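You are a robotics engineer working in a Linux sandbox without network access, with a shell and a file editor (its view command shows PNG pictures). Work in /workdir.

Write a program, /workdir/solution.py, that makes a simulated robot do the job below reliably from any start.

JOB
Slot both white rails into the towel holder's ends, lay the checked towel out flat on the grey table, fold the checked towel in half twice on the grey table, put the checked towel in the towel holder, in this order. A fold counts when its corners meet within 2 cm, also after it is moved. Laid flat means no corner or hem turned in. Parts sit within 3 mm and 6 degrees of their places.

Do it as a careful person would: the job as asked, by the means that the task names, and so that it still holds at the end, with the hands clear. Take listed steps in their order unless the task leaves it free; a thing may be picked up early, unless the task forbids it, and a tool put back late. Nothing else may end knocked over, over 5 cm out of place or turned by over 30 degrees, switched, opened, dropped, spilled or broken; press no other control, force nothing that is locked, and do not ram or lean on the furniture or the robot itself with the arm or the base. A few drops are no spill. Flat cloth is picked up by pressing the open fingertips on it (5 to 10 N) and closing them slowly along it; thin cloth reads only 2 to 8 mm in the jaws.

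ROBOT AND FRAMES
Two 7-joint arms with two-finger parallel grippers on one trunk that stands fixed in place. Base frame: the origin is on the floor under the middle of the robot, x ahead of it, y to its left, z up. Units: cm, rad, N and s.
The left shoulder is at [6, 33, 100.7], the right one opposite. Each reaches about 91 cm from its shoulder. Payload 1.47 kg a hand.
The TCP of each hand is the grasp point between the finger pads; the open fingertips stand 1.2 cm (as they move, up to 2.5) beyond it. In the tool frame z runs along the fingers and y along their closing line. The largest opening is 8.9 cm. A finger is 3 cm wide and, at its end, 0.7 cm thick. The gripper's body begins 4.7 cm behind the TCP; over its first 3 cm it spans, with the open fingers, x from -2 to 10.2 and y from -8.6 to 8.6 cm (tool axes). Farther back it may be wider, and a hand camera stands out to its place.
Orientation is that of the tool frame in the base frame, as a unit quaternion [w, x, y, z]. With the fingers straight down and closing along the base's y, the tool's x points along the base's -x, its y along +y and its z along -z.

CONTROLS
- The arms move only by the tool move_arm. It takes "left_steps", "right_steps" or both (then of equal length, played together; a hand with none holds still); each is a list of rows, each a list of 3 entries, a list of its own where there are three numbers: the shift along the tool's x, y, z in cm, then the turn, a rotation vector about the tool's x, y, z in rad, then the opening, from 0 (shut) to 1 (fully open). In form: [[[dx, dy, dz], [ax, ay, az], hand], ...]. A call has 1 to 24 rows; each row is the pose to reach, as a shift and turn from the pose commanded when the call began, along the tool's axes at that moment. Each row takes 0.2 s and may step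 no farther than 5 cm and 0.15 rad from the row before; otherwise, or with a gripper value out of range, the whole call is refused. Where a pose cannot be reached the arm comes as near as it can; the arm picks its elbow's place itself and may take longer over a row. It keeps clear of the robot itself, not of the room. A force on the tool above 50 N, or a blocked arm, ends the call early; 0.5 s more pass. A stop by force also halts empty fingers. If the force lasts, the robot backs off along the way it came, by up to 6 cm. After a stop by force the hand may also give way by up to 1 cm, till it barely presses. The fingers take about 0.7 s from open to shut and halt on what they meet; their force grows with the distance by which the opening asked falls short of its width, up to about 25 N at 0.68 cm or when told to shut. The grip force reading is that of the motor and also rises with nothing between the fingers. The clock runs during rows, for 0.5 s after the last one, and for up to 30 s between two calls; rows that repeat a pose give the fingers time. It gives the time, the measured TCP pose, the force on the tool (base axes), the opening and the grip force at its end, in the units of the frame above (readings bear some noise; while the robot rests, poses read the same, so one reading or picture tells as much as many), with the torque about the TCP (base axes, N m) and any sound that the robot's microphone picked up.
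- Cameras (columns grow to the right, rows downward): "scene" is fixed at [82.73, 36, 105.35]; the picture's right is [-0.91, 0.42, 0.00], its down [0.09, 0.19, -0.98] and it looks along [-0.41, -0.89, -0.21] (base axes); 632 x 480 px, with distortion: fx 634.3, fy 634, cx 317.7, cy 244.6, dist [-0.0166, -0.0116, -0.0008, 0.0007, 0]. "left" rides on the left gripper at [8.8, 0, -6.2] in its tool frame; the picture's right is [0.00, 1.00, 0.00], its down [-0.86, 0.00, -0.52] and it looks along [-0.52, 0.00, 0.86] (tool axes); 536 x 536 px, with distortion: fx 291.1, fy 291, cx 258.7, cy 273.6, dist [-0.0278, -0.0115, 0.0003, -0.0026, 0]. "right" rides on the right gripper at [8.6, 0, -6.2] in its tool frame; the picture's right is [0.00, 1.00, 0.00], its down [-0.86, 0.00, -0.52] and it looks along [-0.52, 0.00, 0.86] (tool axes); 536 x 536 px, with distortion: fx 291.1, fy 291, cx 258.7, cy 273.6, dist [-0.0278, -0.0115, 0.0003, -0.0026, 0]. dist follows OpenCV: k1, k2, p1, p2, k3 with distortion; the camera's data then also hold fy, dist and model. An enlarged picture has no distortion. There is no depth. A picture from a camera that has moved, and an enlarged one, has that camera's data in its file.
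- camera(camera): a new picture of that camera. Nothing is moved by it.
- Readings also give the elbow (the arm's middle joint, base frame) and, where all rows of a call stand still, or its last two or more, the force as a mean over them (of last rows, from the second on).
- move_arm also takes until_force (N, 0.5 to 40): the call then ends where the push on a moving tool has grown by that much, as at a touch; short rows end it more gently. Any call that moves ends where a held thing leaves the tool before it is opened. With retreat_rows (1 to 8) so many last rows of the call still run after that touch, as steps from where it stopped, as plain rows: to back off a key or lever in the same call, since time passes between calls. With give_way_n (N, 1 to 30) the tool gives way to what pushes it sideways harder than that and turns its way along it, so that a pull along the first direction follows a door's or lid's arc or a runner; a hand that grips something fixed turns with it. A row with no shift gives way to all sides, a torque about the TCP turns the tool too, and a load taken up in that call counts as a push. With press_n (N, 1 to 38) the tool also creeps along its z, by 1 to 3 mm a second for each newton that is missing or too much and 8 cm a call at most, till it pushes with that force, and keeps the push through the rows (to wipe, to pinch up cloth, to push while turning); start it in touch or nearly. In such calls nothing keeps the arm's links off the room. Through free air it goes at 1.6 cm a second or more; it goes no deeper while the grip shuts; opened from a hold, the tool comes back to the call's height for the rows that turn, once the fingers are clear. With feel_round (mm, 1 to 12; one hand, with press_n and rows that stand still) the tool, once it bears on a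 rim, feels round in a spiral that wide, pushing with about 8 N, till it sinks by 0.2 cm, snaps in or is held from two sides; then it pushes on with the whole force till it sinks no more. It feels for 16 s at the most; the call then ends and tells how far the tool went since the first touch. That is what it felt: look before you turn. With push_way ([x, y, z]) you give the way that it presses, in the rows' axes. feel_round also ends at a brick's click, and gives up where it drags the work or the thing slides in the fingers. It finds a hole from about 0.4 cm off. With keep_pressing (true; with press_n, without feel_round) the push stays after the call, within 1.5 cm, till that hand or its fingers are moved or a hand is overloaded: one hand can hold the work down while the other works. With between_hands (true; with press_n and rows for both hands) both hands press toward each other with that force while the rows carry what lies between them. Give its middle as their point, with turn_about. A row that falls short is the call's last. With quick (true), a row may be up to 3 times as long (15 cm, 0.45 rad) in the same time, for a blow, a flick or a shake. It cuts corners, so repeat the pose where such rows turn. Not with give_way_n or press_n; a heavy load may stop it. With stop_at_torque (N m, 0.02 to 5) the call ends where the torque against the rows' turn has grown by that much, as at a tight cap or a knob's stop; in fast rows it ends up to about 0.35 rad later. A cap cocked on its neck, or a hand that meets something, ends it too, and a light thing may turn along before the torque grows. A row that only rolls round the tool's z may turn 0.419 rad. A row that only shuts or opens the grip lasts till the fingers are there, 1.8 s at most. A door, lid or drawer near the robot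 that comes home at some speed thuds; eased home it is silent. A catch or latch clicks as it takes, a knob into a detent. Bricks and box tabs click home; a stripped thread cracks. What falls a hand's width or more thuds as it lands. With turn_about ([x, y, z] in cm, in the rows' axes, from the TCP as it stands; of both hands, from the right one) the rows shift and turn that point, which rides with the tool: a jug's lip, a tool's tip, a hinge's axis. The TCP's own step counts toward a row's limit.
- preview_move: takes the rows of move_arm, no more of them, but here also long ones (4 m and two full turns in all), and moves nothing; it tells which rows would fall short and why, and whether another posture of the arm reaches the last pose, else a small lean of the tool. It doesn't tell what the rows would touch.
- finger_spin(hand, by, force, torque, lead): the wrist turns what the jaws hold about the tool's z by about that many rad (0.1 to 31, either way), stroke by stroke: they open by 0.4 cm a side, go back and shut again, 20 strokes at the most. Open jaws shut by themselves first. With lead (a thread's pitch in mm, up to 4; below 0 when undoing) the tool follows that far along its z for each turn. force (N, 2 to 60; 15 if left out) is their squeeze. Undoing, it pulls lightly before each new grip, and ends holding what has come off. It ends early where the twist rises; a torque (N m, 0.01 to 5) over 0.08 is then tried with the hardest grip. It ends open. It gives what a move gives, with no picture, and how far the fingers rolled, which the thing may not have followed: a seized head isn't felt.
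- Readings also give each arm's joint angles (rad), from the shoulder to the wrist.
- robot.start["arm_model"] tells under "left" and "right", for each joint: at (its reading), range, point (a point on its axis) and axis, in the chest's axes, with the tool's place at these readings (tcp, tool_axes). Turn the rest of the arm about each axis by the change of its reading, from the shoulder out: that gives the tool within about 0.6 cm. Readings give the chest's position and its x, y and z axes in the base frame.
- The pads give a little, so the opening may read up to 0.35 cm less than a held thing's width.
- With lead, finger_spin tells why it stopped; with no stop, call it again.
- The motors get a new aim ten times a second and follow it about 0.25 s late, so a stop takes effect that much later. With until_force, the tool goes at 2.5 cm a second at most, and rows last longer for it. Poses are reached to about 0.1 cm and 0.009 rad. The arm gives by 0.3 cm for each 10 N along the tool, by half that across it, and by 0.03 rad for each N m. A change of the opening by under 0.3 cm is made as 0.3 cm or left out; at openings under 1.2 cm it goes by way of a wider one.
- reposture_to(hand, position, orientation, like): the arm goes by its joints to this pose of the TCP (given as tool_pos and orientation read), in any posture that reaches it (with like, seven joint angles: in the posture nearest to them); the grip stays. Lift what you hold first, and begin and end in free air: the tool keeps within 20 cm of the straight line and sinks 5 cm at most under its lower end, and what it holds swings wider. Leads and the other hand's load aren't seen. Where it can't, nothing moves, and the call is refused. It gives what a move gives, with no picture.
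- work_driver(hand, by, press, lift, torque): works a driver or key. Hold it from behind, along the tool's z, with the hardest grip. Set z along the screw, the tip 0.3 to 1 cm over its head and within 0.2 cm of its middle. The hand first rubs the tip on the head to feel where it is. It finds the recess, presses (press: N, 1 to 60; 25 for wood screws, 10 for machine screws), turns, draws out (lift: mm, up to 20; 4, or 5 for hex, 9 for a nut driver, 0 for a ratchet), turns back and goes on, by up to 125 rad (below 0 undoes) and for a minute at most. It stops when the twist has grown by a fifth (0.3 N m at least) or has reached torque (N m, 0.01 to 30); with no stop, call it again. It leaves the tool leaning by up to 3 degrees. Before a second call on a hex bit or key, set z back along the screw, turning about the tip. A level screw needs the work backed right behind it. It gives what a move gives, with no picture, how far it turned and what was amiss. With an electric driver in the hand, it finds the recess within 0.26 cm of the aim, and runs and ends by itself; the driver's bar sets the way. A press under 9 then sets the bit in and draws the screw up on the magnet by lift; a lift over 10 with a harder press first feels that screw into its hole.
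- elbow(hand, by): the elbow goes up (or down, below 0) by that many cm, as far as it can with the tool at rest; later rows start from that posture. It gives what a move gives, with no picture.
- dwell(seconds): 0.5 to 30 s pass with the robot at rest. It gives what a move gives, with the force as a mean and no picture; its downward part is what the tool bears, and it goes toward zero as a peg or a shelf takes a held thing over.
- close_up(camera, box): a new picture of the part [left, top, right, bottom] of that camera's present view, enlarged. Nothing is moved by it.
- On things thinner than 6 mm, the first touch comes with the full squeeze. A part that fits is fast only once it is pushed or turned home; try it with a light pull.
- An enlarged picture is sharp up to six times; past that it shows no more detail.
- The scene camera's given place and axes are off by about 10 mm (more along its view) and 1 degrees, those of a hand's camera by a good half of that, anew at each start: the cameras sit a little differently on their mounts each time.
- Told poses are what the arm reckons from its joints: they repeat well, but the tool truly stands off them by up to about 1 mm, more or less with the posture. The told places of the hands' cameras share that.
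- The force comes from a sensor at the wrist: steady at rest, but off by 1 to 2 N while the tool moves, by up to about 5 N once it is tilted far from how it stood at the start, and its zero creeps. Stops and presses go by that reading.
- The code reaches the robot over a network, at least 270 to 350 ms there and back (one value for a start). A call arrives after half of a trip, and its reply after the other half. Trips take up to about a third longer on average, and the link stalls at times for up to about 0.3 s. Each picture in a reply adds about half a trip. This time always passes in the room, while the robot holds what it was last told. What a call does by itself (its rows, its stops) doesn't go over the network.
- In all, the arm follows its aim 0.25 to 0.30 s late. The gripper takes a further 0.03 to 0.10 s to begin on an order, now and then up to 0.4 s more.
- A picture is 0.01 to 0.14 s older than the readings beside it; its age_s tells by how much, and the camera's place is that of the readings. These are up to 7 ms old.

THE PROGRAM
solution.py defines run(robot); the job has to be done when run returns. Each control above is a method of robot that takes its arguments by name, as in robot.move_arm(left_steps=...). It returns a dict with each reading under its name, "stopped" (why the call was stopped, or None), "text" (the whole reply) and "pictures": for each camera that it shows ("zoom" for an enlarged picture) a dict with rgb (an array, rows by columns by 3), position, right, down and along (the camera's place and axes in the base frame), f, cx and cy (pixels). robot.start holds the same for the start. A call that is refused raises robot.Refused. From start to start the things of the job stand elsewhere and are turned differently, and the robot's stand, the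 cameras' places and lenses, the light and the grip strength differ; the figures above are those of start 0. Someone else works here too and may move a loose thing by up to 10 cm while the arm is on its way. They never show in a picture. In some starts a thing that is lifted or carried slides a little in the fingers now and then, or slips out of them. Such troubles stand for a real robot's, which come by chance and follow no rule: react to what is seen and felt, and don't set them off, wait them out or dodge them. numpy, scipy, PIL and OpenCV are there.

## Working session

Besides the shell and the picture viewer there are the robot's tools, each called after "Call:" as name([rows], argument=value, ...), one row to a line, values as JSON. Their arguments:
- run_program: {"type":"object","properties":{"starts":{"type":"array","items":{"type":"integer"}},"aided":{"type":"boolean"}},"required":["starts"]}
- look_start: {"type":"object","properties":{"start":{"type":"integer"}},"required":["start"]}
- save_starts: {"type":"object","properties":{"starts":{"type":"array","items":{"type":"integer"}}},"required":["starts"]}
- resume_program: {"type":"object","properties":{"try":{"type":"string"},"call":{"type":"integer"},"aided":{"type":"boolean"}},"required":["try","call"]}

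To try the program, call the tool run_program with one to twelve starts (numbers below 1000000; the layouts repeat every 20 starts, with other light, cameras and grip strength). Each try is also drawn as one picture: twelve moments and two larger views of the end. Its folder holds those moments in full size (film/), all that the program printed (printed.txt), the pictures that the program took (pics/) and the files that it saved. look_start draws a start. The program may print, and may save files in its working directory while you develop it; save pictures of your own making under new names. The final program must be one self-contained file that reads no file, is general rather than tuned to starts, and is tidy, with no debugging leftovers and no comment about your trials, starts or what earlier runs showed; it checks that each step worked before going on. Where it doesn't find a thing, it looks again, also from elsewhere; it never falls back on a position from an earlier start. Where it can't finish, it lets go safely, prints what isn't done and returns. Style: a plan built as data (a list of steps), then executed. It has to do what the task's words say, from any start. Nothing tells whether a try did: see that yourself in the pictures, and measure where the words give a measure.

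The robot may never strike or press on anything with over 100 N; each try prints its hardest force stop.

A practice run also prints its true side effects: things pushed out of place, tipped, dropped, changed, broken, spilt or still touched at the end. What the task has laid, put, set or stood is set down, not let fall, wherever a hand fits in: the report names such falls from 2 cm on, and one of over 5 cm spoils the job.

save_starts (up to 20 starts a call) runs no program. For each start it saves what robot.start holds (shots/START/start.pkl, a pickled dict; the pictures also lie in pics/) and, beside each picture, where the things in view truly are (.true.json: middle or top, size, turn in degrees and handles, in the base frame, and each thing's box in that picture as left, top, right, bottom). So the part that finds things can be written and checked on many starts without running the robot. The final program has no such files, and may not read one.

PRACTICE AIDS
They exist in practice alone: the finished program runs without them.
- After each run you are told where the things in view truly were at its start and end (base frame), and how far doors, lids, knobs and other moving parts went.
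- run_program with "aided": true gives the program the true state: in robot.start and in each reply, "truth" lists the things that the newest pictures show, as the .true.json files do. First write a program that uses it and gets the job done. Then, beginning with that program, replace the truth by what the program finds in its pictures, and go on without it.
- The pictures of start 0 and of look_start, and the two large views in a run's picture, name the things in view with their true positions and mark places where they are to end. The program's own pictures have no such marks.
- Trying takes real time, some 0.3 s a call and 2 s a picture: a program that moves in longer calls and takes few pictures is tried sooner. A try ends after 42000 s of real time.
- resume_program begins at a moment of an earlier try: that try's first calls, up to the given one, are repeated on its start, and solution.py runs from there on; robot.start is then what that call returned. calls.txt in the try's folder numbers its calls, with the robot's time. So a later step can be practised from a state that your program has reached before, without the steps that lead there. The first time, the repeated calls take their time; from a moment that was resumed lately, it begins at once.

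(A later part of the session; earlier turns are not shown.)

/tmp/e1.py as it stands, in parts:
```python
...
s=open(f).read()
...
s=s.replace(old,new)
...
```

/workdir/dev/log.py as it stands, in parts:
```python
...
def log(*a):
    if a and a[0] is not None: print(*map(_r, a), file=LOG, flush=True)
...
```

```bash
cd /workdir; cat > dev/y20.py <<'E'
import glob,re,sys,numpy as np
num=lambda s:[float(x) for x in re.findall(r'-?\d+\.?\d*(?:e-?\d+)?',s.replace('float64',''))]
for f in sorted(glob.glob(f'/workdir/runs/{sys.argv[1]}_start*/log.txt')):
    print('==',f.split('/')[3]); T=None; step=''; out=[]
    for l in open(f).read().splitlines():
        if l.startswith('STEP'):
            step=l
            if 'by a corner' in l: print('  ',' '.join(out)); out=['t%d'%num(l)[0]]
        if 'TRUTH' in l:
            T=num(l)
            if 'fold meets' in step: out.append('F%s[%s]'%('1' if 'first' in step else '2',','.join('%.1f'%x for x in (T[-6:-4] if 'first' in step else [max(T[-6:])]))))
        if l.startswith('hem near'): out.append('hn'+l.split()[2][0])
        if l.startswith('taut'): out.append('taut%.0f'%num(l)[0])
        if l.startswith('flat?'): v=num(l); out.append('(%.1f %.1f s%.1f z%s)'%(v[0],v[2],v[4],'/'.join('%.1f'%z for z in T[2:12:3])))
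        if l.startswith('pinch') and 'new middle' in step: v=num(l); out.append(('R' if 'right' in l else 'L')+'%.2f'%v[3])
        if l.startswith('spread') and 'second' in step: out.append('est%.1f'%num(l)[0])
        if l.startswith('TROUBLE'): out.append(l[8:50])
        if l.startswith('turn over'): out.append('TURN')
    print('  ',' '.join(out))
E
python3 dev/y20.py 117; cd dev; python3 y15.py 117
```

```text
== 117_start440
   
   t36 hnF taut51 taut26 (33.9 33.0 s0.9 z0.1/0.1/0.1/0.2) (44.1 45.6 s0.8 z0.1/0.1/0.1/0.1) (43.1 43.3 s0.8 z0.1/0.1/0.1/0.1) (47.3 47.5 s0.5 z0.1/0.1/0.1/0.1) F1[0.4,0.4] R0.41 L0.60 est1.4 F2[1.0] Trouble('practice goes round again')
   t473 hnT taut52 taut30 (33.0 33.6 s0.6 z0.3/0.5/0.2/0.1)
== 117_start441
   
   t36 hnF taut52 taut24 (33.2 33.1 s1.3 z0.2/0.1/0.3/0.2) (46.5 46.0 s0.7 z0.1/0.1/0.1/0.1) (47.3 47.6 s0.4 z0.2/0.1/0.1/0.1) F1[0.4,0.3] R0.40 L0.60 est1.7 F2[1.2] Trouble('practice goes round again')
   t407 hnT taut52 taut29 (33.4 33.0 s0.8 z0.8/0.5/0.1/0.1) (46.1 46.2 s0.6 z0.6/0.1/0.1/0.1) (47.1 47.5 s0.6 z0.6/0.1/0.1/0.1)
== 117_start442
   
   t40 hnF taut52 taut25 (32.4 34.3 s2.5 z0.1/0.2/0.3/0.2) (45.0 45.1 s1.1 z0.1/0.1/0.1/-0.4) (47.2 47.2 s0.5 z0.1/0.1/0.1/0.1) F1[0.4,0.6] R0.35 L1.25 Missed('the jaws do not catch the lower la
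   t412 hnT taut51 taut29 (33.4 33.0 s0.6 z0.3/0.5/0.1/0.1) (46.4 43.1 s2.0 z0.1/0.1/0.3/0.1)
== 117_start443
   
   t41 hnF taut52 taut29 (36.2 38.5 s0.8 z1.1/0.3/0.6/0.4) (46.2 42.6 s1.0 z0.1/0.3/0.1/0.1) (47.5 47.4 s0.6 z0.1/0.3/0.1/0.1) F1[0.5,0.6] R0.36 L1.27 Missed('the jaws do not catch the lower la
   t460 hnT taut52 taut29 (36.7 36.3 s0.9 z0.5/3.0/0.7/0.1)
== 117_start445
   
   t38 hnF taut52 Trouble("the towel's corner cannot be pinc
   t236 hnF Slipped('stopped in row 4 (right hand): th
   t371 taut50 taut25 (32.7 33.2 s1.7 z1.6/0.2/0.1/1.0) (43.9 40.9 s0.8 z-1.5/-4.7/0.1/0.1) (47.6 47.4 s0.6 z0.4/0.1/0.1/0.1) F1[0.6,0.5]
== 117_start446
   
   t38 hnF taut52 taut29 (36.1 37.7 s0.7 z0.7/0.1/0.3/0.2) (46.7 46.6 s0.7 z0.2/0.9/0.1/0.1) (47.5 47.4 s0.5 z0.4/0.5/0.1/0.1) F1[0.3,0.6] R0.46 L0.65 est1.3 F2[1.0] Trouble('practice goes round again')
   t416 hnT taut52 taut30 (35.8 35.7 s0.5 z0.4/3.0/0.1/0.1) (45.9 45.7 s0.8 z0.3/0.5/0.1/0.1) (42.9 42.9 s0.6 z0.3/0.5/0.1/0.1)
== 117_start447
   
   t41 hnF taut52 taut25 (32.2 33.5 s2.0 z1.3/0.1/0.5/0.2) (39.8 38.2 s1.1 z0.1/0.2/-6.3/-4.9) (46.9 47.2 s0.6 z0.1/0.1/0.2/0.1) F1[0.7,0.2] R0.35 L1.29 Missed('the jaws do not catch the lower la
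   t398 hnT Trouble('the towel does not hang from a co
   t489 hnF Trouble('the towel does not hang from a co
   t575 hnF Trouble('the towel does not hang from a co
   t657
== 117_start451
   
   t37 hnF taut50 taut30 (32.7 33.8 s1.0 z0.7/0.2/0.7/0.7) (40.8 42.7 s1.7 z0.4/0.1/-4.4/-3.4) (47.5 47.1 s0.6 z0.4/0.2/0.1/0.1) F1[0.6,0.4] R0.36 L1.20 Missed('the jaws do not catch the lower la
   t422 hnT taut52 taut29 (33.1 33.4 s0.9 z0.3/0.6/0.1/0.2)
== 117_start452
   
   t37 hnF taut52 taut23 (35.9 34.1 s0.7 z0.3/0.1/0.2/0.2) (46.8 46.7 s0.6 z0.1/0.1/0.2/0.0) (47.6 47.4 s0.4 z0.1/0.1/0.2/0.1) F1[0.6,0.3] R0.44 L0.52 est1.7 F2[1.3] Trouble('practice goes round again')
   t428 hnT taut52 Trouble('no corner lies next to the held o
   t569 hnF taut51
== 117_start455
   
   t37 hnF taut52 taut30 (29.9 31.5 s5.1 z0.3/0.1/0.1/0.2) (42.6 41.7 s1.6 z0.2/0.1/0.3/0.1) (46.5 46.9 s1.3 z0.3/0.1/0.3/0.1) (46.5 46.8 s1.1 z0.3/0.1/0.3/0.1) (46.6 46.8 s1.0 z0.3/0.1/0.3/0.1) (46.6 46.8 s1.1 z0.3/0.1/0.3/0.1) TURN (35.3 35.3 s0.5 z0.3/0.2/0.1/0.2) Slipped('stopped in row 4 (left hand): the
   t482 hnF taut52 taut27 (34.0 36.1 s1.4 z0.2/0.1/0.1/0.2) Trouble("the towel's far hem does not lie 
   t647 hnT
== 117_start456
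   
   t37 hnF taut52 taut25 (34.0 35.7 s0.5 z0.5/0.9/0.8/0.2) (46.1 45.9 s0.7 z0.2/0.2/0.1/0.8) (47.3 47.1 s0.5 z0.2/0.4/0.1/0.8) F1[0.6,0.5] R0.40 L0.59 est1.5 F2[1.2] Trouble('practice goes round again')
   t426 hnT taut52 taut30 (35.3 35.3 s0.6 z0.4/1.4/0.1/0.5)
== 117_start458
   
   t39 hnF taut52 taut30 (34.7 34.6 s0.7 z0.2/0.1/0.2/0.2) (43.3 45.9 s0.6 z0.4/0.1/0.1/0.1) (47.3 47.0 s0.7 z0.4/0.1/0.1/0.1) F1[0.8,0.8] R0.48 L0.61 est2.0 F2[1.9] Trouble('practice goes round again')
   t458 hnT taut51 taut30 (35.5 35.3 s0.4 z0.3/1.2/0.1/0.1)
117_start440 1 F t 178.1 taut [51.2 26.2] own1 gap 0.2 d (-0.2 0.6) z 0.1 | own0 gap 0.4 d (-0.1 0.3) z 0.1 | flap z 0.1
117_start440 2 T t 619.4 taut [51.7 30. ] own3 gap 0.2 d (-0.1 0.6) z 0.1 | own2 gap 0.3 d (-0.1 0.1) z 0.2 | flap z 0.2
117_start441 1 F t 158.6 taut [52.  24.1] own1 gap 0.3 d (-0.2 0.3) z 0.1 | own0 gap 0.4 d (-0.1 0.3) z 0.2 | flap z 0.1
117_start441 2 T t 526.4 taut [51.9 29. ] own3 gap 0.2 d (-0.2 0.6) z 0.1 | own2 gap 0.8 d (-0.6 0.1) z 0.1 | flap z 0.1
117_start442 1 F t 166.4 taut [51.8 24.9] own1 gap 2.5 d (-4.8 -3.0) z 0.2 | own0 gap 0.8 d (-0.3 0.3) z 0.1 | flap z 0.1
117_start442 2 T t 565.7 taut [50.8 29.1] own3 gap 0.2 d (0.1 0.4) z 0.1 | own2 gap 0.1 d (0.1 -0.3) z 0.1 | flap z 0.3
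117_start443 1 F t 169.7 taut [52. 29.] own1 gap 0.1 d (-0.0 0.4) z 0.3 | own0 gap 0.0 d (-0.1 0.1) z 1.1 | flap z 0.2
117_start443 2 T t 590.8 taut [51.9 29.4] own3 gap 0.2 d (0.1 0.2) z 0.1 | own2 gap 0.2 d (0.1 -0.1) z 0.7 | flap z 0.1
117_start445 3 F t 489.6 taut [50.  24.6] own3 gap 0.1 d (-0.5 0.1) z 1.0 | own2 gap 0.3 d (-0.3 0.1) z 0.1 | flap z 0.8
117_start446 1 F t 158.2 taut [51.9 29.4] own1 gap 0.3 d (-0.4 0.3) z 0.1 | own0 gap 0.4 d (-0.4 0.5) z 0.7 | flap z 0.1
117_start446 2 T t 536.1 taut [51.8 30. ] own3 gap 0.1 d (-0.0 0.2) z 0.1 | own2 gap 0.5 d (-0.4 0.0) z 0.1 | flap z 0.4
117_start447 1 F t 168.4 taut [51.8 25. ] own1 gap 0.8 d (-0.2 -0.6) z 0.1 | own0 gap 0.2 d (-0.6 -0.5) z 1.3 | flap z 0.1
117_start451 1 F t 168.2 taut [50. 30.] own1 gap 0.4 d (-0.4 0.6) z 0.2 | own0 gap 0.1 d (0.1 -0.2) z 0.7 | flap z 0.2
117_start451 2 T t 549.1 taut [51.9 28.6] own3 gap 0.3 d (-0.1 0.3) z 0.2 | own2 gap 0.3 d (0.1 -0.2) z 0.1 | flap z 0.1
117_start452 1 F t 166.7 taut [51.9 23.3] own1 gap 0.4 d (-0.4 0.3) z 0.1 | own0 gap 0.1 d (-0.2 0.1) z 0.3 | flap z 0.1
117_start455 1 F t 161.7 taut [52.  29.8] own1 gap 0.6 d (-1.8 1.7) z 0.1 | own0 gap 0.7 d (-0.4 -0.5) z 0.3 | flap z 0.1
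117_start455 2 F t 608.5 taut [51.7 26.6] own2 gap 0.1 d (-2.1 -11.7) z 0.1 | own3 gap 0.2 d (0.1 -0.4) z 0.2 | flap z 0.1
117_start456 1 F t 155.9 taut [51.6 25.2] own1 gap 0.2 d (-0.5 0.2) z 0.9 | own0 gap 0.1 d (-0.2 -0.0) z 0.5 | flap z 0.9
117_start456 2 T t 580.6 taut [51.9 29.8] own3 gap 0.1 d (-0.2 0.5) z 0.5 | own2 gap 0.6 d (-0.3 0.1) z 0.1 | flap z 0.1
117_start458 1 F t 191.2 taut [51.9 29.6] own1 gap 0.2 d (-0.0 0.5) z 0.1 | own0 gap 0.6 d (0.2 -0.0) z 0.2 | flap z 0.1
117_start458 2 T t 622.4 taut [51.4 30.2] own3 gap 0.2 d (-0.1 0.4) z 0.1 | own2 gap 0.4 d (-0.2 0.1) z 0.1 | flap z 0.1
```

```bash
cd /workdir; cat > dev/y21.py <<'E'
import glob,re,sys,numpy as np,os
num=lambda s:[float(x) for x in re.findall(r'-?\d+\.?\d*(?:e-?\d+)?',s.replace('float64',''))]
rows=[]
for r in range(int(sys.argv[1]),118):
  for f in sorted(glob.glob(f'/workdir/runs/{r:03d}_*/log.txt')):
    step=''; cur=None; n=0; F1=None
    for l in open(f).read().splitlines():
        if l.startswith('STEP'):
            step=l
            if 'new middle' in l: n+=1; cur=dict(f=f.split('/')[3],n=n,p=[],F2=None,F1=F1,t=num(l)[0],side=side); rows.append(cur)
            if 'by a corner' in l: cur=None
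        if l.startswith('folded'): side=num(l)[:4]
        if 'TRUTH' in l and 'first fold' in step: F1=num(l)[-6:-4]
        if cur is None: continue
        if l.startswith('crease'): cur['c']=num(l)
        if l.startswith('pinch') and 'new middle' in step: v=num(l); cur['p'].append((('R' if 'right' in l else 'L'),v[3],v[2],v[4]))
        if 'TRUTH' in l and 'second fold' in step and cur['F2'] is None: cur['F2']=max(num(l)[-6:])
rows=[r for r in rows if r['p']]
rows.sort(key=lambda r:r['p'][0][1])
for r in rows: print(r['f'],r['n'],' '.join('%s%.2f'%p[:2] for p in r['p']),'F2',r['F2'],'c',np.round(r['c']),'z %.2f f %.1f'%r['p'][0][2:],r['side'][1::2])
E
python3 dev/y21.py 100
```

```text
102_start330 1 R0.19 R0.35 L0.51 F2 3.7 c [ 51. -13. -54.   1.] z 74.65 f 2.5 [23.63, 23.42]
102_start325 1 R0.20 R0.39 L0.53 F2 1.7 c [ 51.  -7. -31.   7.] z 74.67 f 3.0 [22.97, 22.98]
102_start329 1 R0.20 R0.41 L1.28 L1.24 L1.21 F2 None c [ 55. -13. -34.   9.] z 74.64 f 1.1 [23.25, 23.38]
102_start334 1 R0.24 R0.41 L0.69 F2 1.8 c [ 46.   7. -58.   2.] z 74.65 f 1.7 [23.37, 23.57]
114_start389 1 R0.31 R0.48 L0.51 F2 1.9 c [ 55. -13. -34.   2.] z 74.69 f 1.5 [23.43, 23.47]
114_start399 1 R0.32 R0.44 L0.24 L1.21 L0.41 F2 4.4 c [ 52.  -5. -38.   9.] z 74.60 f 1.2 [23.25, 22.89]
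105_start342 1 R0.35 L0.51 F2 1.1 c [ 48.  -9. -34.   2.] z 74.65 f 0.2 [23.16, 23.46]
111_start361 1 R0.35 L1.27 L1.27 L1.24 F2 None c [ 47. -17. -66.   5.] z 74.72 f 0.4 [23.41, 23.49]
111_start366 1 R0.35 L0.47 F2 1.3 c [ 59.  -3. -66.   7.] z 74.57 f 0.1 [23.42, 23.5]
114_start390 1 R0.35 L0.64 F2 1.8 c [ 51. -13. -54.   2.] z 74.62 f -0.3 [23.58, 23.46]
117_start442 1 R0.35 L1.25 F2 None c [ 49. -10. -30.   5.] z 74.63 f 0.5 [23.29, 23.45]
117_start447 1 R0.35 L1.29 F2 None c [ 54.  -6. -66.  10.] z 74.57 f 0.1 [23.38, 23.44]
102_start324 1 R0.36 L0.68 F2 1.4 c [ 50.  -9. -50.   8.] z 74.61 f 0.3 [23.19, 23.53]
105_start337 1 R0.36 L0.43 F2 1.3 c [ 53.  -4. -66.   4.] z 74.51 f 0.2 [23.23, 23.58]
105_start339 1 R0.36 L0.43 F2 1.6 c [ 52.  -5. -38.   6.] z 74.64 f -0.6 [23.42, 23.41]
105_start339 2 R0.36 L1.27 L1.27 L0.48 F2 3.4 c [ 52.  -5. -38.   2.] z 74.45 f -0.7 [23.83, 23.11]
105_start343 1 R0.36 L0.60 F2 1.2 c [ 50.  -9. -82.   7.] z 74.58 f -0.1 [23.16, 23.64]
105_start345 1 R0.36 L0.53 F2 1.4 c [ 51.  -6. -30.   3.] z 74.59 f 0.0 [23.36, 23.44]
111_start367 1 R0.36 L0.52 F2 1.5 c [ 54.  -6. -67.  16.] z 74.61 f -0.4 [23.38, 23.38]
114_start396 1 R0.36 L0.72 F2 2.0 c [ 51. -13. -54.  -9.] z 74.60 f 0.2 [23.57, 23.3]
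117_start443 1 R0.36 L1.27 F2 None c [ 48. -10. -79.   5.] z 74.58 f -0.1 [23.59, 23.51]
117_start451 1 R0.36 L1.20 F2 None c [ 51. -13. -55.   6.] z 74.57 f 0.2 [23.45, 23.41]
114_start388 1 R0.37 L0.31 L1.21 L0.40 F2 None c [ 52.  12. -70.  -3.] z 74.50 f 0.6 [23.6, 23.39]
114_start386 1 R0.39 L0.60 F2 1.0 c [ 58.  -3. -66.   1.] z 74.55 f 0.3 [23.43, 23.49]
102_start327 1 R0.40 L0.60 F2 1.5 c [ 54.  -7. -66.  -0.] z 74.59 f 0.1 [23.41, 23.17]
102_start332 1 R0.40 L0.64 F2 1.9 c [ 47.   7. -70.   4.] z 74.52 f -0.2 [23.43, 23.47]
102_start335 1 R0.40 L0.40 F2 2.5 c [ 50. -13. -55.  12.] z 74.60 f 0.0 [23.24, 23.43]
105_start336 1 R0.40 L0.60 F2 None c [ 50. -12. -53.  -9.] z 74.61 f -0.5 [23.41, 23.24]
105_start338 1 R0.40 L0.28 L1.24 L0.40 F2 5.0 c [ 50. -12. -54. -16.] z 74.77 f 0.1 [23.03, 23.17]
105_start340 1 R0.40 L0.53 F2 None c [ 50. -14. -62.  -8.] z 74.71 f 0.6 [23.58, 23.3]
105_start341 1 R0.40 L0.48 F2 2.2 c [ 48. -16. -66.   6.] z 74.61 f -0.1 [23.39, 23.55]
105_start347 1 R0.40 L0.60 F2 2.0 c [ 54.  -7. -66.   1.] z 74.62 f 0.0 [23.31, 23.51]
117_start441 1 R0.40 L0.60 F2 1.2 c [ 47. -17. -67.  12.] z 74.74 f 1.3 [23.26, 23.59]
117_start456 1 R0.40 L0.59 F2 1.2 c [ 50. -12. -54.   8.] z 74.59 f 0.0 [23.47, 23.39]
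105_start346 1 R0.41 L0.24 L0.24 L1.28 F2 None c [ 59.  -3. -70.  -2.] z 74.58 f 0.6 [23.43, 23.41]
105_start346 2 R0.41 L1.24 L1.12 L0.36 F2 None c [ 58.  -3. -72.  16.] z 74.57 f 0.5 [23.33, 23.34]
111_start361 2 R0.41 L1.27 L1.27 L0.43 F2 None c [ 47. -17. -66.  -6.] z 74.72 f 0.5 [23.16, 23.43]
111_start370 1 R0.41 L0.43 F2 1.4 c [ 51. -13. -54.   1.] z 74.59 f -0.2 [23.33, 23.48]
114_start403 1 R0.41 L0.27 L0.27 L0.43 F2 3.1 c [ 48. -10. -79.   2.] z 74.56 f 0.1 [23.59, 23.53]
117_start440 1 R0.41 L0.60 F2 1.0 c [ 49. -14. -66.   7.] z 74.60 f 0.2 [23.4, 23.46]
114_start398 1 R0.42 L0.46 F2 1.2 c [ 50. -12. -54.  -2.] z 74.61 f -0.2 [23.56, 23.41]
111_start364 1 R0.43 L0.29 L0.29 L0.32 F2 None c [ 50.  -8. -49. -19.] z 74.63 f 0.6 [23.13, 23.09]
111_start364 2 R0.43 L1.30 L1.22 L0.40 F2 None c [ 51.  -9. -52.  16.] z 74.70 f 0.0 [23.21, 22.9]
114_start402 1 R0.43 L0.65 F2 1.9 c [ 48.  -9. -34.   6.] z 74.59 f -0.8 [23.18, 23.49]
105_start344 1 R0.44 L0.56 F2 1.2 c [ 50.  -8. -51.  11.] z 74.68 f -0.1 [23.45, 23.49]
117_start452 1 R0.44 L0.52 F2 1.3 c [ 49.   3. -62.  -2.] z 74.52 f -0.1 [23.66, 23.47]
114_start387 1 R0.45 L0.61 F2 1.1 c [ 54.  -6. -66.   7.] z 74.58 f 0.4 [23.47, 23.55]
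117_start446 1 R0.46 L0.65 F2 1.0 c [ 59.  -3. -66.   3.] z 74.45 f -0.5 [23.52, 23.53]
117_start458 1 R0.48 L0.61 F2 1.9 c [ 50. -12. -54.   6.] z 74.60 f 0.4 [22.98, 23.0]
```

```bash
cd /workdir; python3 - <<'E'
import glob,re,sys,numpy as np,os
num=lambda s:[float(x) for x in re.findall(r'-?\d+\.?\d*(?:e-?\d+)?',s.replace('float64',''))]
rows=[]
for r in range(44,102):
  for f in sorted(glob.glob(f'/workdir/runs/{r:03d}_*/log.txt')):
    step=''; cur=None; n=0
    for l in open(f).read().splitlines():
        if l.startswith('STEP'):
            step=l
            if 'new middle' in l: n+=1; cur=dict(f=f.split('/')[3],n=n,p=[],F2=None); rows.append(cur)
            if 'by a corner' in l: cur=None
        if cur is None: continue
        if l.startswith('pinch') and 'new middle' in step: v=num(l); cur['p'].append((('R' if 'right' in l else 'L'),v[3]))
        if 'TRUTH' in l and 'second fold' in step and cur['F2'] is None: cur['F2']=max(num(l)[-6:])
for r in rows:
    if r['p']: print(r['f'],r['n'],' '.join('%s%.2f'%p[:2] for p in r['p']),'F2',r['F2'])
E
ls runs/117_start442 runs/117_start442/pics | head -90 | tr '\n' ' '; grep -A14 "new middle" runs/117_start442/log.txt | cut -c1-200
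```

```text
050_start120 1 R0.44 L0.59 F2 1.7
050_start123 1 R0.53 L0.31 F2 2.7
050_start125 1 R0.51 L0.61 F2 3.2
050_start130 1 R0.49 L0.33 F2 20.7
050_start131 1 R0.48 L0.41 F2 5.1
050_start133 1 R0.44 F2 None
050_start139 1 R0.27 L0.57 F2 None
053_start141 1 R0.41 L0.65 F2 3.6
053_start142 1 R0.50 L0.68 F2 2.1
053_start144 1 R0.55 L0.24 F2 21.7
053_start146 1 R0.40 L0.23 F2 28.0
053_start148 1 R0.24 L0.24 F2 24.3
053_start158 1 R0.53 L0.53 F2 2.1
059_start200 1 R0.43 L0.48 F2 1.8
059_start202 1 R0.59 L0.51 F2 1.7
059_start206 1 R0.60 L0.52 F2 2.3
059_start211 1 R0.39 L0.55 F2 1.9
059_start214 1 R0.53 L0.53 F2 2.9
078_start221 1 R0.45 L0.63 F2 None
078_start227 1 R0.57 L0.46 F2 21.8
078_start228 1 R0.52 L0.52 F2 1.1
078_start230 1 R0.81 L0.36 L0.36 L0.59 F2 None
078_start231 1 R0.45 L0.40 F2 None
078_start235 1 R0.53 L0.72 F2 1.3
081_start242 1 R0.46 F2 None
081_start243 1 R0.59 L0.59 F2 1.4
081_start244 1 R0.56 L0.45 L1.29 F2 22.1
081_start245 1 R0.33 F2 None
081_start245 2 R0.33 F2 None
081_start247 1 R0.53 L0.71 F2 1.4
081_start250 1 R0.44 L0.80 F2 1.7
082_start260 1 R0.51 L0.72 F2 2.8
082_start262 1 R0.27 F2 None
082_start265 1 R0.29 F2 None
082_start266 1 R0.51 L1.25 L0.45 F2 2.7
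082_start267 1 R0.37 L0.65 F2 2.8
082_start272 1 R0.53 L0.68 F2 3.0
082_start273 1 R0.58 L0.79 F2 1.6
084_start280 1 R0.39 L0.31 L0.59 F2 None
084_start282 1 R0.60 L0.24 L0.32 L1.28 F2 None
084_start282 2 R1.28 L0.48 F2 None
084_start283 1 R0.55 L0.53 F2 1.5
084_start285 1 R0.24 F2 None
084_start285 2 R0.32 F2 None
084_start286 1 R0.23 F2 None
084_start286 2 R0.23 F2 None
084_start287 1 R0.37 L0.37 F2 None
084_start288 1 R0.60 L0.56 F2 None
084_start290 1 R0.41 L0.41 F2 None
084_start294 1 R0.51 L0.35 L0.45 F2 None
084_start297 1 R0.51 L0.57 F2 None
091_start300 1 R0.35 L0.45 F2 1.5
091_start301 1 R0.36 L0.56 F2 1.1
091_start302 1 R0.28 R0.44 L1.12 L1.24 L1.08 F2 None
091_start302 2 R0.36 L0.36 F2 4.5
091_start303 1 R0.36 L0.48 F2 1.4
091_start304 1 R0.40 L0.47 F2 None
091_start306 1 R0.38 L0.61 F2 0.9
091_start307 1 R0.41 L0.61 F2 1.1
091_start308 1 R0.37 L0.41 F2 2.1
091_start309 1 R0.36 L0.41 F2 None
091_start311 1 R0.40 L0.56 F2 1.5
094_start312 1 R0.38 L0.49 F2 1.6
094_start312 2 R0.38 L0.63 F2 3.0
094_start313 1 R0.35 L0.24 L0.38 F2 3.3
094_start314 1 R0.38 L0.38 F2 1.5
094_start315 1 R0.41 L0.56 F2 1.4
094_start316 1 R0.36 L0.60 F2 1.1
094_start317 1 R0.36 L0.57 F2 1.3
094_start318 1 R0.38 L0.38 F2 4.6
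094_start319 1 R0.41 L0.48 F2 1.5
094_start320 1 R0.36 L0.28 L0.44 F2 2.8
094_start321 1 R0.39 L0.64 F2 1.6
094_start322 1 R0.36 L0.29 L0.47 F2 6.0
094_start323 1 R0.40 L0.52 F2 1.4
runs/117_start442: calls.txt dump_01_cloth.pkl dump_02_cloth.pkl dump_03_cloth.pkl dump_04_cloth.pkl dump_05_cloth.pkl dump_06_cloth.pkl dump_07_cloth.pkl dump_08_cloth.pkl dump_09_cloth.pkl dump_10_packet.pkl dump_11_cloth.pkl dump_12_cloth.pkl dump_13_cloth.pkl dump_14_cloth.pkl dump_15_cloth.pkl dump_16_cloth.pkl film film.png log.txt pics printed.txt solution.py state_0000.0.pkl state_0006.7.pkl state_0029.9.pkl state_0040.1.pkl state_0067.4.pkl state_0108.5.pkl state_0166.4.pkl state_0192.0.pkl state_0301.4.pkl state_0320.5.pkl state_0348.7.pkl state_0356.1.pkl state_0412.9.pkl state_0439.3.pkl state_0504.6.pkl state_0565.7.pkl state_0591.6.pkl  runs/117_start442/pics: 000_left.json 000_left.png 000_right.json 000_right.png 000_scene.json 000_scene.png 005_right.json 005_right.png 008_right.json 008_right.png 011_right.json 011_right.png 013_right.json 013_right.png 016_right.json 016_right.png 018_right.json 018_right.png 021_right.json 021_right.png 023_right.json 023_right.png 026_right.json 026_right.png 044_right.json 044_right.png 069_right.json 069_right.png 091_right.json 091_right.png 113_right.json 113_right.png 115_right.json 115_right.png 125_right.json 125_right.png 144_right.json 144_right.png 147_right.json 147_right.png 171_right.json 171_right.png 184_right.json 184_right.png 193_right.json 193_right.png 214_right.json STEP pinch its new middle 356.1
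crease [49.47 -9.76] -30.15 skew 4.56
pinch [['right', array([ 44.46, -18.67,  74.63]), 0.35, 0.5]]
  moved 376.2 [['right', array([ 44.56, -18.31,  78.26]), 0.35]]
pinch [['left', array([54.33, -0.78, 74.62]), 1.25, -0.4]]
TROUBLE Missed('the jaws do not catch the lower layer')
STEP take the towel by a corner 412.9
cloth [49.45 -9.73] 775.16 [0.2, 0.3, 0.5, 0.6]
grip left [66.4  -9.89] 2.6 3.93
pinch [['left', array([ 66.62, -10.04,  74.39]), 0.35, 7.3, array([ 0.1 , -0.06])]]
hem near True [-0.87  0.5 ]
STEP take the opposite corner 439.3
  moved 444.8 [['left', array([ 39.48, -18.06, 130.95]), 0.25]]
  moved 453.3 [['left', array([ 37.21, -22.99, 130.56]), 0.25]]
  moved 459.2 [['left', array([ 59.59,   8.9 , 101.97]), 0.25]]
```

```bash
cd /workdir; cat > dev/y22.py <<'E'
import glob,re,sys,numpy as np,os,math
num=lambda s:[float(x) for x in re.findall(r'-?\d+\.?\d*(?:e-?\d+)?',s.replace('float64',''))]
rows=[]
for r in range(91,118):
  for f in sorted(glob.glob(f'/workdir/runs/{r:03d}_*/log.txt')):
    step=''; cur=None; n=0; C=None
    for l in open(f).read().splitlines():
        if l.startswith('STEP'):
            step=l
            if 'new middle' in l: n+=1; cur=dict(f=f.split('/')[3],n=n,p=[],F2=None,C=C,q=q); rows.append(cur)
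            if 'by a corner' in l: cur=None
        if l.startswith('folded'): q=np.array(num(l)[-8:]).reshape(4,2)
        if 'TRUTH' in l and 'first fold' in step: v=num(l); C=np.array(v[:12]).reshape(4,3)+[*v[12:14],0]
        if cur is None: continue
        if l.startswith('crease'): cur['c']=num(l)
        if l.startswith('pinch') and 'new middle' in step: v=num(l); cur['p'].append((('R' if 'right' in l else 'L'),v[3],np.array(v[:3])))
        if 'TRUTH' in l and 'second fold' in step and cur['F2'] is None: cur['F2']=max(num(l)[-6:])
out=[]
for r in rows:
    L=[p for p in r['p'] if p[0]=='L']; R=[p for p in r['p'] if p[0]=='R']
    if not L or r['C'] is None: continue
    a=math.radians(r['c'][2]); h=np.array([math.cos(a),math.sin(a)]); l=np.array([-h[1],h[0]])
    C=r['C']; u=(C[:,:2]-L[0][2][:2])@h; w=(C[:,:2]-L[0][2][:2])@l
    lo=[i for i in range(4) if u[i]<0]; hi=[i for i in range(4) if u[i]>0]
    if len(lo)!=2: continue
    hems=[(0,1),(2,3)]; hems.sort(key=lambda p:C[list(p),2].sum())
    low,top=[list(p) for p in hems]
    out.append((L[0][1],'%s %d R%.2f(%d) L%.2f F2 %s | pinch-top %.2f pinch-low %.2f | len top %.1f low %.1f | inset top %.2f low %.2f | d %.0f z %.2f zs %s'%(r['f'],r['n'],R[-1][1],len(R),L[0][1],r['F2'],-u[top].mean(),-u[low].mean(),np.ptp(u[top]),np.ptp(u[low]),w[top].mean(),w[low].mean(),math.dist(L[0][2][:2],(6,33)),L[0][2][2]-74,np.round(C[top+low,2],1))))
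for o in sorted(out): print(o[1])
E
python3 dev/y22.py
```

```text
094_start313 1 R0.35(1) L0.24 F2 3.3 | pinch-top -0.09 pinch-low 0.50 | len top 33.5 low 33.5 | inset top 1.29 low 1.47 | d 74 z 0.50 zs [0.6 0.3 0.1 0.1]
105_start346 1 R0.41(1) L0.24 F2 None | pinch-top -0.19 pinch-low -1.28 | len top 33.7 low 32.2 | inset top 1.48 low 0.82 | d 70 z 0.50 zs [0.2 0.4 0.3 0.1]
114_start399 1 R0.44(2) L0.24 F2 4.4 | pinch-top 0.12 pinch-low -2.99 | len top 32.9 low 28.7 | inset top 1.71 low -0.68 | d 60 z 0.56 zs [0.2 0.5 0.2 0.1]
114_start403 1 R0.41(1) L0.27 F2 3.1 | pinch-top 0.07 pinch-low 0.54 | len top 33.5 low 33.4 | inset top 1.81 low 1.75 | d 66 z 0.50 zs [0.4 0.3 0.1 0.1]
094_start320 1 R0.36(1) L0.28 F2 2.8 | pinch-top 0.16 pinch-low 0.77 | len top 33.6 low 33.3 | inset top 1.82 low 1.82 | d 67 z 0.47 zs [0.7 0.4 0.2 0.6]
105_start338 1 R0.40(1) L0.28 F2 5.0 | pinch-top 0.40 pinch-low -0.31 | len top 33.0 low 33.1 | inset top 1.48 low 1.27 | d 65 z 0.52 zs [0.3 0.6 0.1 0.1]
094_start322 1 R0.36(1) L0.29 F2 6.0 | pinch-top 0.25 pinch-low 1.36 | len top 33.7 low 32.1 | inset top 1.66 low 0.90 | d 59 z 0.74 zs [0.4 0.4 0.1 0.1]
111_start364 1 R0.43(1) L0.29 F2 None | pinch-top -0.07 pinch-low -0.36 | len top 33.6 low 33.0 | inset top 1.32 low 1.20 | d 62 z 0.84 zs [0.4 0.5 0.3 0.1]
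114_start388 1 R0.37(1) L0.31 F2 None | pinch-top 0.05 pinch-low -0.57 | len top 33.2 low 33.5 | inset top 1.36 low 1.61 | d 58 z 0.89 zs [0.2 1.1 0.2 0.1]
091_start302 2 R0.36(1) L0.36 F2 4.5 | pinch-top -0.48 pinch-low 1.05 | len top 31.4 low 31.0 | inset top 1.75 low 0.80 | d 58 z 0.58 zs [0.8 0.3 0.1 0.1]
094_start314 1 R0.38(1) L0.38 F2 1.5 | pinch-top 0.11 pinch-low 0.70 | len top 33.6 low 33.4 | inset top 1.43 low 1.50 | d 53 z 0.69 zs [0.4 0.2 0.1 0.1]
094_start318 1 R0.38(1) L0.38 F2 4.6 | pinch-top 0.01 pinch-low 2.16 | len top 33.5 low 30.0 | inset top 1.51 low -0.02 | d 65 z 0.65 zs [0.7 0.6 0.1 0.4]
102_start335 1 R0.40(1) L0.40 F2 2.5 | pinch-top 0.14 pinch-low 0.47 | len top 33.5 low 33.2 | inset top 1.91 low 1.78 | d 66 z 0.60 zs [1.2 0.2 0.1 0.9]
091_start308 1 R0.37(1) L0.41 F2 2.1 | pinch-top 0.13 pinch-low -1.16 | len top 33.4 low 31.4 | inset top 1.51 low 0.82 | d 58 z 0.62 zs [0.1 1.4 0.1 0.1]
091_start309 1 R0.36(1) L0.41 F2 None | pinch-top -0.19 pinch-low 0.09 | len top 33.3 low 33.3 | inset top 1.74 low 1.61 | d 67 z 0.55 zs [0.3 0.2 0.1 0.2]
105_start337 1 R0.36(1) L0.43 F2 1.3 | pinch-top -0.19 pinch-low 0.03 | len top 33.4 low 33.5 | inset top 1.69 low 1.79 | d 65 z 0.47 zs [0.5 0.4 0.3 0.1]
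105_start339 1 R0.36(1) L0.43 F2 1.6 | pinch-top -0.22 pinch-low 0.22 | len top 33.4 low 32.9 | inset top 1.68 low 1.84 | d 60 z 0.61 zs [0.4 0.3 0.1 0.2]
111_start370 1 R0.41(1) L0.43 F2 1.4 | pinch-top -0.08 pinch-low 0.36 | len top 33.5 low 33.2 | inset top 1.67 low 1.74 | d 67 z 0.54 zs [0.3 0.2 0.1 0.2]
091_start300 1 R0.35(1) L0.45 F2 1.5 | pinch-top -0.13 pinch-low 0.38 | len top 33.6 low 33.4 | inset top 1.76 low 1.72 | d 67 z 0.57 zs [0.7 0.2 0.1 0.1]
114_start398 1 R0.42(1) L0.46 F2 1.2 | pinch-top -0.05 pinch-low -0.31 | len top 33.3 low 33.3 | inset top 1.57 low 1.50 | d 65 z 0.43 zs [0.3 0.5 0.1 0.1]
091_start304 1 R0.40(1) L0.47 F2 None | pinch-top 0.38 pinch-low -0.89 | len top 33.5 low 32.1 | inset top 1.42 low 0.67 | d 63 z 0.53 zs [0.1 0.6 0.2 0.1]
111_start366 1 R0.35(1) L0.47 F2 1.3 | pinch-top -0.60 pinch-low -0.36 | len top 33.4 low 33.4 | inset top 1.70 low 1.65 | d 70 z 0.53 zs [0.6 0.3 0.1 0.1]
091_start303 1 R0.36(1) L0.48 F2 1.4 | pinch-top -0.48 pinch-low -0.22 | len top 33.6 low 33.3 | inset top 1.74 low 1.74 | d 66 z 0.47 zs [0.3 0.8 0.1 0.1]
094_start319 1 R0.41(1) L0.48 F2 1.5 | pinch-top 0.02 pinch-low 0.69 | len top 33.4 low 33.0 | inset top 1.82 low 1.93 | d 62 z 0.78 zs [0.3 0.3 0.1 0.1]
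105_start341 1 R0.40(1) L0.48 F2 2.2 | pinch-top -0.49 pinch-low 0.14 | len top 33.5 low 33.2 | inset top 1.33 low 1.27 | d 68 z 0.53 zs [1.1 0.2 0.1 0.8]
094_start312 1 R0.38(1) L0.49 F2 1.6 | pinch-top 0.08 pinch-low 0.59 | len top 33.3 low 33.0 | inset top 1.88 low 1.98 | d 58 z 0.60 zs [0.7 0.3 0.1 0.1]
102_start330 1 R0.35(2) L0.51 F2 3.7 | pinch-top -0.77 pinch-low -0.28 | len top 32.9 low 33.7 | inset top 1.39 low 1.74 | d 66 z 0.54 zs [0.3 0.3 0.1 0.2]
105_start342 1 R0.35(1) L0.51 F2 1.1 | pinch-top 0.11 pinch-low 0.25 | len top 33.6 low 33.2 | inset top 1.74 low 1.76 | d 58 z 0.47 zs [0.3 0.2 0.1 0.1]
114_start389 1 R0.48(2) L0.51 F2 1.9 | pinch-top -0.30 pinch-low -0.12 | len top 33.2 low 33.1 | inset top 1.25 low 1.43 | d 66 z 0.48 zs [1.1 0.2 0.1 0.6]
094_start323 1 R0.40(1) L0.52 F2 1.4 | pinch-top -0.16 pinch-low -0.01 | len top 33.5 low 33.2 | inset top 1.54 low 1.50 | d 65 z 0.74 zs [0.2 0.3 0.1 0.1]
111_start367 1 R0.36(1) L0.52 F2 1.5 | pinch-top -0.39 pinch-low -0.05 | len top 33.8 low 33.4 | inset top 1.75 low 1.73 | d 67 z 0.57 zs [0.4 0.2 0.1 0.2]
117_start452 1 R0.44(1) L0.52 F2 1.3 | pinch-top -0.39 pinch-low 0.05 | len top 33.6 low 33.3 | inset top 1.49 low 1.50 | d 58 z 0.52 zs [0.4 0.3 0.1 0.3]
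102_start325 1 R0.39(2) L0.53 F2 1.7 | pinch-top -0.34 pinch-low 0.00 | len top 33.2 low 33.6 | inset top 1.84 low 1.93 | d 59 z 0.56 zs [0.4 0.3 0.1 0.1]
105_start340 1 R0.40(1) L0.53 F2 None | pinch-top -0.03 pinch-low -1.28 | len top 33.4 low 32.3 | inset top 1.57 low 0.72 | d 67 z 0.49 zs [0.2 0.3 0.1 0.1]
105_start345 1 R0.36(1) L0.53 F2 1.4 | pinch-top -0.39 pinch-low -0.19 | len top 33.3 low 33.3 | inset top 1.57 low 1.62 | d 59 z 0.52 zs [0.5 0.3 0.1 0.1]
091_start301 1 R0.36(1) L0.56 F2 1.1 | pinch-top -0.18 pinch-low 0.16 | len top 33.7 low 33.2 | inset top 1.82 low 1.71 | d 68 z 0.42 zs [0.5 0.4 0.1 0.1]
091_start311 1 R0.40(1) L0.56 F2 1.5 | pinch-top 0.02 pinch-low 0.41 | len top 33.7 low 33.3 | inset top 1.57 low 1.54 | d 67 z 0.62 zs [0.8 0.7 0.5 0.1]
094_start315 1 R0.41(1) L0.56 F2 1.4 | pinch-top 0.01 pinch-low 0.09 | len top 33.5 low 33.5 | inset top 1.52 low 1.58 | d 66 z 0.40 zs [0.3 0.3 0.1 0.1]
105_start344 1 R0.44(1) L0.56 F2 1.2 | pinch-top -0.28 pinch-low -0.09 | len top 33.7 low 33.5 | inset top 1.60 low 1.76 | d 62 z 0.61 zs [0.5 0.3 0.1 0.1]
094_start317 1 R0.36(1) L0.57 F2 1.3 | pinch-top -0.13 pinch-low 0.16 | len top 33.5 low 33.7 | inset top 1.59 low 1.78 | d 65 z 0.47 zs [0.5 0.4 0.1 0.1]
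117_start456 1 R0.40(1) L0.59 F2 1.2 | pinch-top -0.24 pinch-low 0.01 | len top 33.5 low 33.0 | inset top 1.63 low 1.62 | d 65 z 0.48 zs [0.4 0.6 0.1 0.1]
094_start316 1 R0.36(1) L0.60 F2 1.1 | pinch-top -0.33 pinch-low 0.13 | len top 33.2 low 33.4 | inset top 1.40 low 1.61 | d 67 z 0.46 zs [0.6 0.3 0.1 0.1]
102_start327 1 R0.40(1) L0.60 F2 1.5 | pinch-top -0.39 pinch-low 0.15 | len top 33.6 low 33.6 | inset top 1.65 low 1.67 | d 67 z 0.76 zs [0.1 0.8 0.1 0.1]
105_start343 1 R0.36(1) L0.60 F2 1.2 | pinch-top -0.27 pinch-low 0.15 | len top 33.5 low 33.5 | inset top 1.97 low 1.88 | d 67 z 0.48 zs [0.4 0.3 0.1 0.1]
105_start347 1 R0.40(1) L0.60 F2 2.0 | pinch-top -0.26 pinch-low 0.44 | len top 33.7 low 33.3 | inset top 1.56 low 1.49 | d 67 z 0.80 zs [0.3 0.2 0.1 0.1]
114_start386 1 R0.39(1) L0.60 F2 1.0 | pinch-top -0.32 pinch-low 0.29 | len top 33.4 low 33.1 | inset top 1.81 low 1.92 | d 70 z 0.47 zs [0.4 0.4 0.1 0.1]
117_start440 1 R0.41(1) L0.60 F2 1.0 | pinch-top -0.26 pinch-low 0.08 | len top 33.5 low 33.3 | inset top 1.70 low 1.80 | d 67 z 0.58 zs [0.2 0.3 0.1 0.1]
117_start441 1 R0.40(1) L0.60 F2 1.2 | pinch-top -0.23 pinch-low 0.03 | len top 33.5 low 33.4 | inset top 1.79 low 1.80 | d 68 z 0.54 zs [0.4 0.3 0.1 0.1]
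091_start306 1 R0.38(1) L0.61 F2 0.9 | pinch-top -0.05 pinch-low 0.24 | len top 33.4 low 33.4 | inset top 1.78 low 1.74 | d 70 z 0.42 zs [0.3 0.6 0.1 0.1]
091_start307 1 R0.41(1) L0.61 F2 1.1 | pinch-top 0.12 pinch-low -0.17 | len top 33.6 low 33.7 | inset top 1.49 low 1.52 | d 67 z 0.37 zs [0.3 0.4 0.1 0.1]
114_start387 1 R0.45(1) L0.61 F2 1.1 | pinch-top -0.18 pinch-low -0.14 | len top 33.7 low 33.3 | inset top 1.63 low 1.54 | d 67 z 0.58 zs [0.3 0.3 0.1 0.2]
117_start458 1 R0.48(1) L0.61 F2 1.9 | pinch-top -0.34 pinch-low 0.34 | len top 33.4 low 33.4 | inset top 1.99 low 2.17 | d 65 z 0.65 zs [0.5 0.3 0.1 0.2]
094_start312 2 R0.38(1) L0.63 F2 3.0 | pinch-top 0.27 pinch-low 0.35 | len top 33.4 low 33.6 | inset top 1.70 low 1.86 | d 58 z 0.40 zs [0.8 0.9 0.1 0.7]
094_start321 1 R0.39(1) L0.64 F2 1.6 | pinch-top -0.16 pinch-low -0.32 | len top 33.5 low 33.4 | inset top 1.95 low 1.94 | d 68 z 0.37 zs [0.9 0.2 0.1 0.1]
102_start332 1 R0.40(1) L0.64 F2 1.9 | pinch-top -0.67 pinch-low 0.07 | len top 33.3 low 33.3 | inset top 1.86 low 1.71 | d 55 z 0.68 zs [0.4 0.2 0.1 0.3]
114_start390 1 R0.35(1) L0.64 F2 1.8 | pinch-top -0.54 pinch-low -0.04 | len top 33.4 low 33.1 | inset top 1.35 low 1.52 | d 66 z 0.87 zs [0.5 0.3 0.1 0.2]
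114_start402 1 R0.43(1) L0.65 F2 1.9 | pinch-top 0.15 pinch-low 0.42 | len top 33.3 low 32.9 | inset top 1.53 low 1.41 | d 59 z 0.62 zs [1.5 0.3 0.1 1.1]
117_start446 1 R0.46(1) L0.65 F2 1.0 | pinch-top -0.21 pinch-low -0.03 | len top 33.1 low 33.1 | inset top 1.56 low 1.64 | d 70 z 0.55 zs [0.6 0.7 0.1 0.4]
102_start324 1 R0.36(1) L0.68 F2 1.4 | pinch-top -0.40 pinch-low -0.12 | len top 33.7 low 33.4 | inset top 1.80 low 1.77 | d 63 z 0.82 zs [0.5 0.5 0.1 0.2]
102_start334 1 R0.41(2) L0.69 F2 1.8 | pinch-top -0.35 pinch-low -0.06 | len top 33.5 low 33.3 | inset top 1.43 low 1.43 | d 53 z 0.75 zs [1.  0.2 0.1 0.3]
114_start396 1 R0.36(1) L0.72 F2 2.0 | pinch-top -0.16 pinch-low -0.58 | len top 33.4 low 33.7 | inset top 1.66 low 1.55 | d 66 z 0.64 zs [0.3 0.4 0.3 0.1]
091_start302 1 R0.44(2) L1.12 F2 None | pinch-top 0.11 pinch-low 1.21 | len top 33.7 low 31.8 | inset top 1.97 low 1.27 | d 59 z 0.53 zs [0.9 0.2 0.1 0.1]
117_start451 1 R0.36(1) L1.20 F2 None | pinch-top -0.76 pinch-low -0.32 | len top 33.4 low 33.3 | inset top 1.66 low 1.72 | d 66 z 0.67 zs [0.6 0.4 0.3 0.2]
105_start346 2 R0.41(1) L1.24 F2 None | pinch-top 0.54 pinch-low -1.19 | len top 31.6 low 32.0 | inset top 1.55 low 0.37 | d 70 z 0.51 zs [0.3 0.3 0.3 0.1]
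117_start442 1 R0.35(1) L1.25 F2 None | pinch-top -0.62 pinch-low -0.22 | len top 33.2 low 33.5 | inset top 1.61 low 1.78 | d 59 z 0.62 zs [0.3 0.3 0.1 0.2]
105_start339 2 R0.36(1) L1.27 F2 3.4 | pinch-top 0.62 pinch-low -1.56 | len top 33.2 low 32.1 | inset top 1.76 low 0.67 | d 60 z 0.57 zs [0.1 0.3 0.1 0.1]
111_start361 1 R0.35(1) L1.27 F2 None | pinch-top -0.41 pinch-low 0.07 | len top 33.4 low 33.5 | inset top 1.40 low 1.67 | d 68 z 0.56 zs [1.1 0.5 0.1 0.1]
111_start361 2 R0.41(1) L1.27 F2 None | pinch-top -0.99 pinch-low -0.05 | len top 31.5 low 33.0 | inset top 1.59 low 1.56 | d 68 z 0.44 zs [1.1 0.5 0.1 0.1]
117_start443 1 R0.36(1) L1.27 F2 None | pinch-top -0.66 pinch-low -0.21 | len top 33.5 low 33.7 | inset top 1.88 low 1.92 | d 66 z 0.49 zs [0.4 0.5 0.1 0.1]
102_start329 1 R0.41(2) L1.28 F2 None | pinch-top -0.89 pinch-low -0.34 | len top 33.2 low 33.6 | inset top 1.92 low 2.03 | d 66 z 0.45 zs [0.5 0.3 0.1 0.1]
117_start447 1 R0.35(1) L1.29 F2 None | pinch-top -0.62 pinch-low -0.25 | len top 33.5 low 33.1 | inset top 1.58 low 1.47 | d 67 z 0.47 zs [0.5 0.2 0.1 0.2]
111_start364 2 R0.43(1) L1.30 F2 None | pinch-top 0.61 pinch-low -0.06 | len top 30.0 low 32.4 | inset top 1.90 low 1.05 | d 63 z 0.53 zs [0.4 0.2 0.5 0.1]
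```

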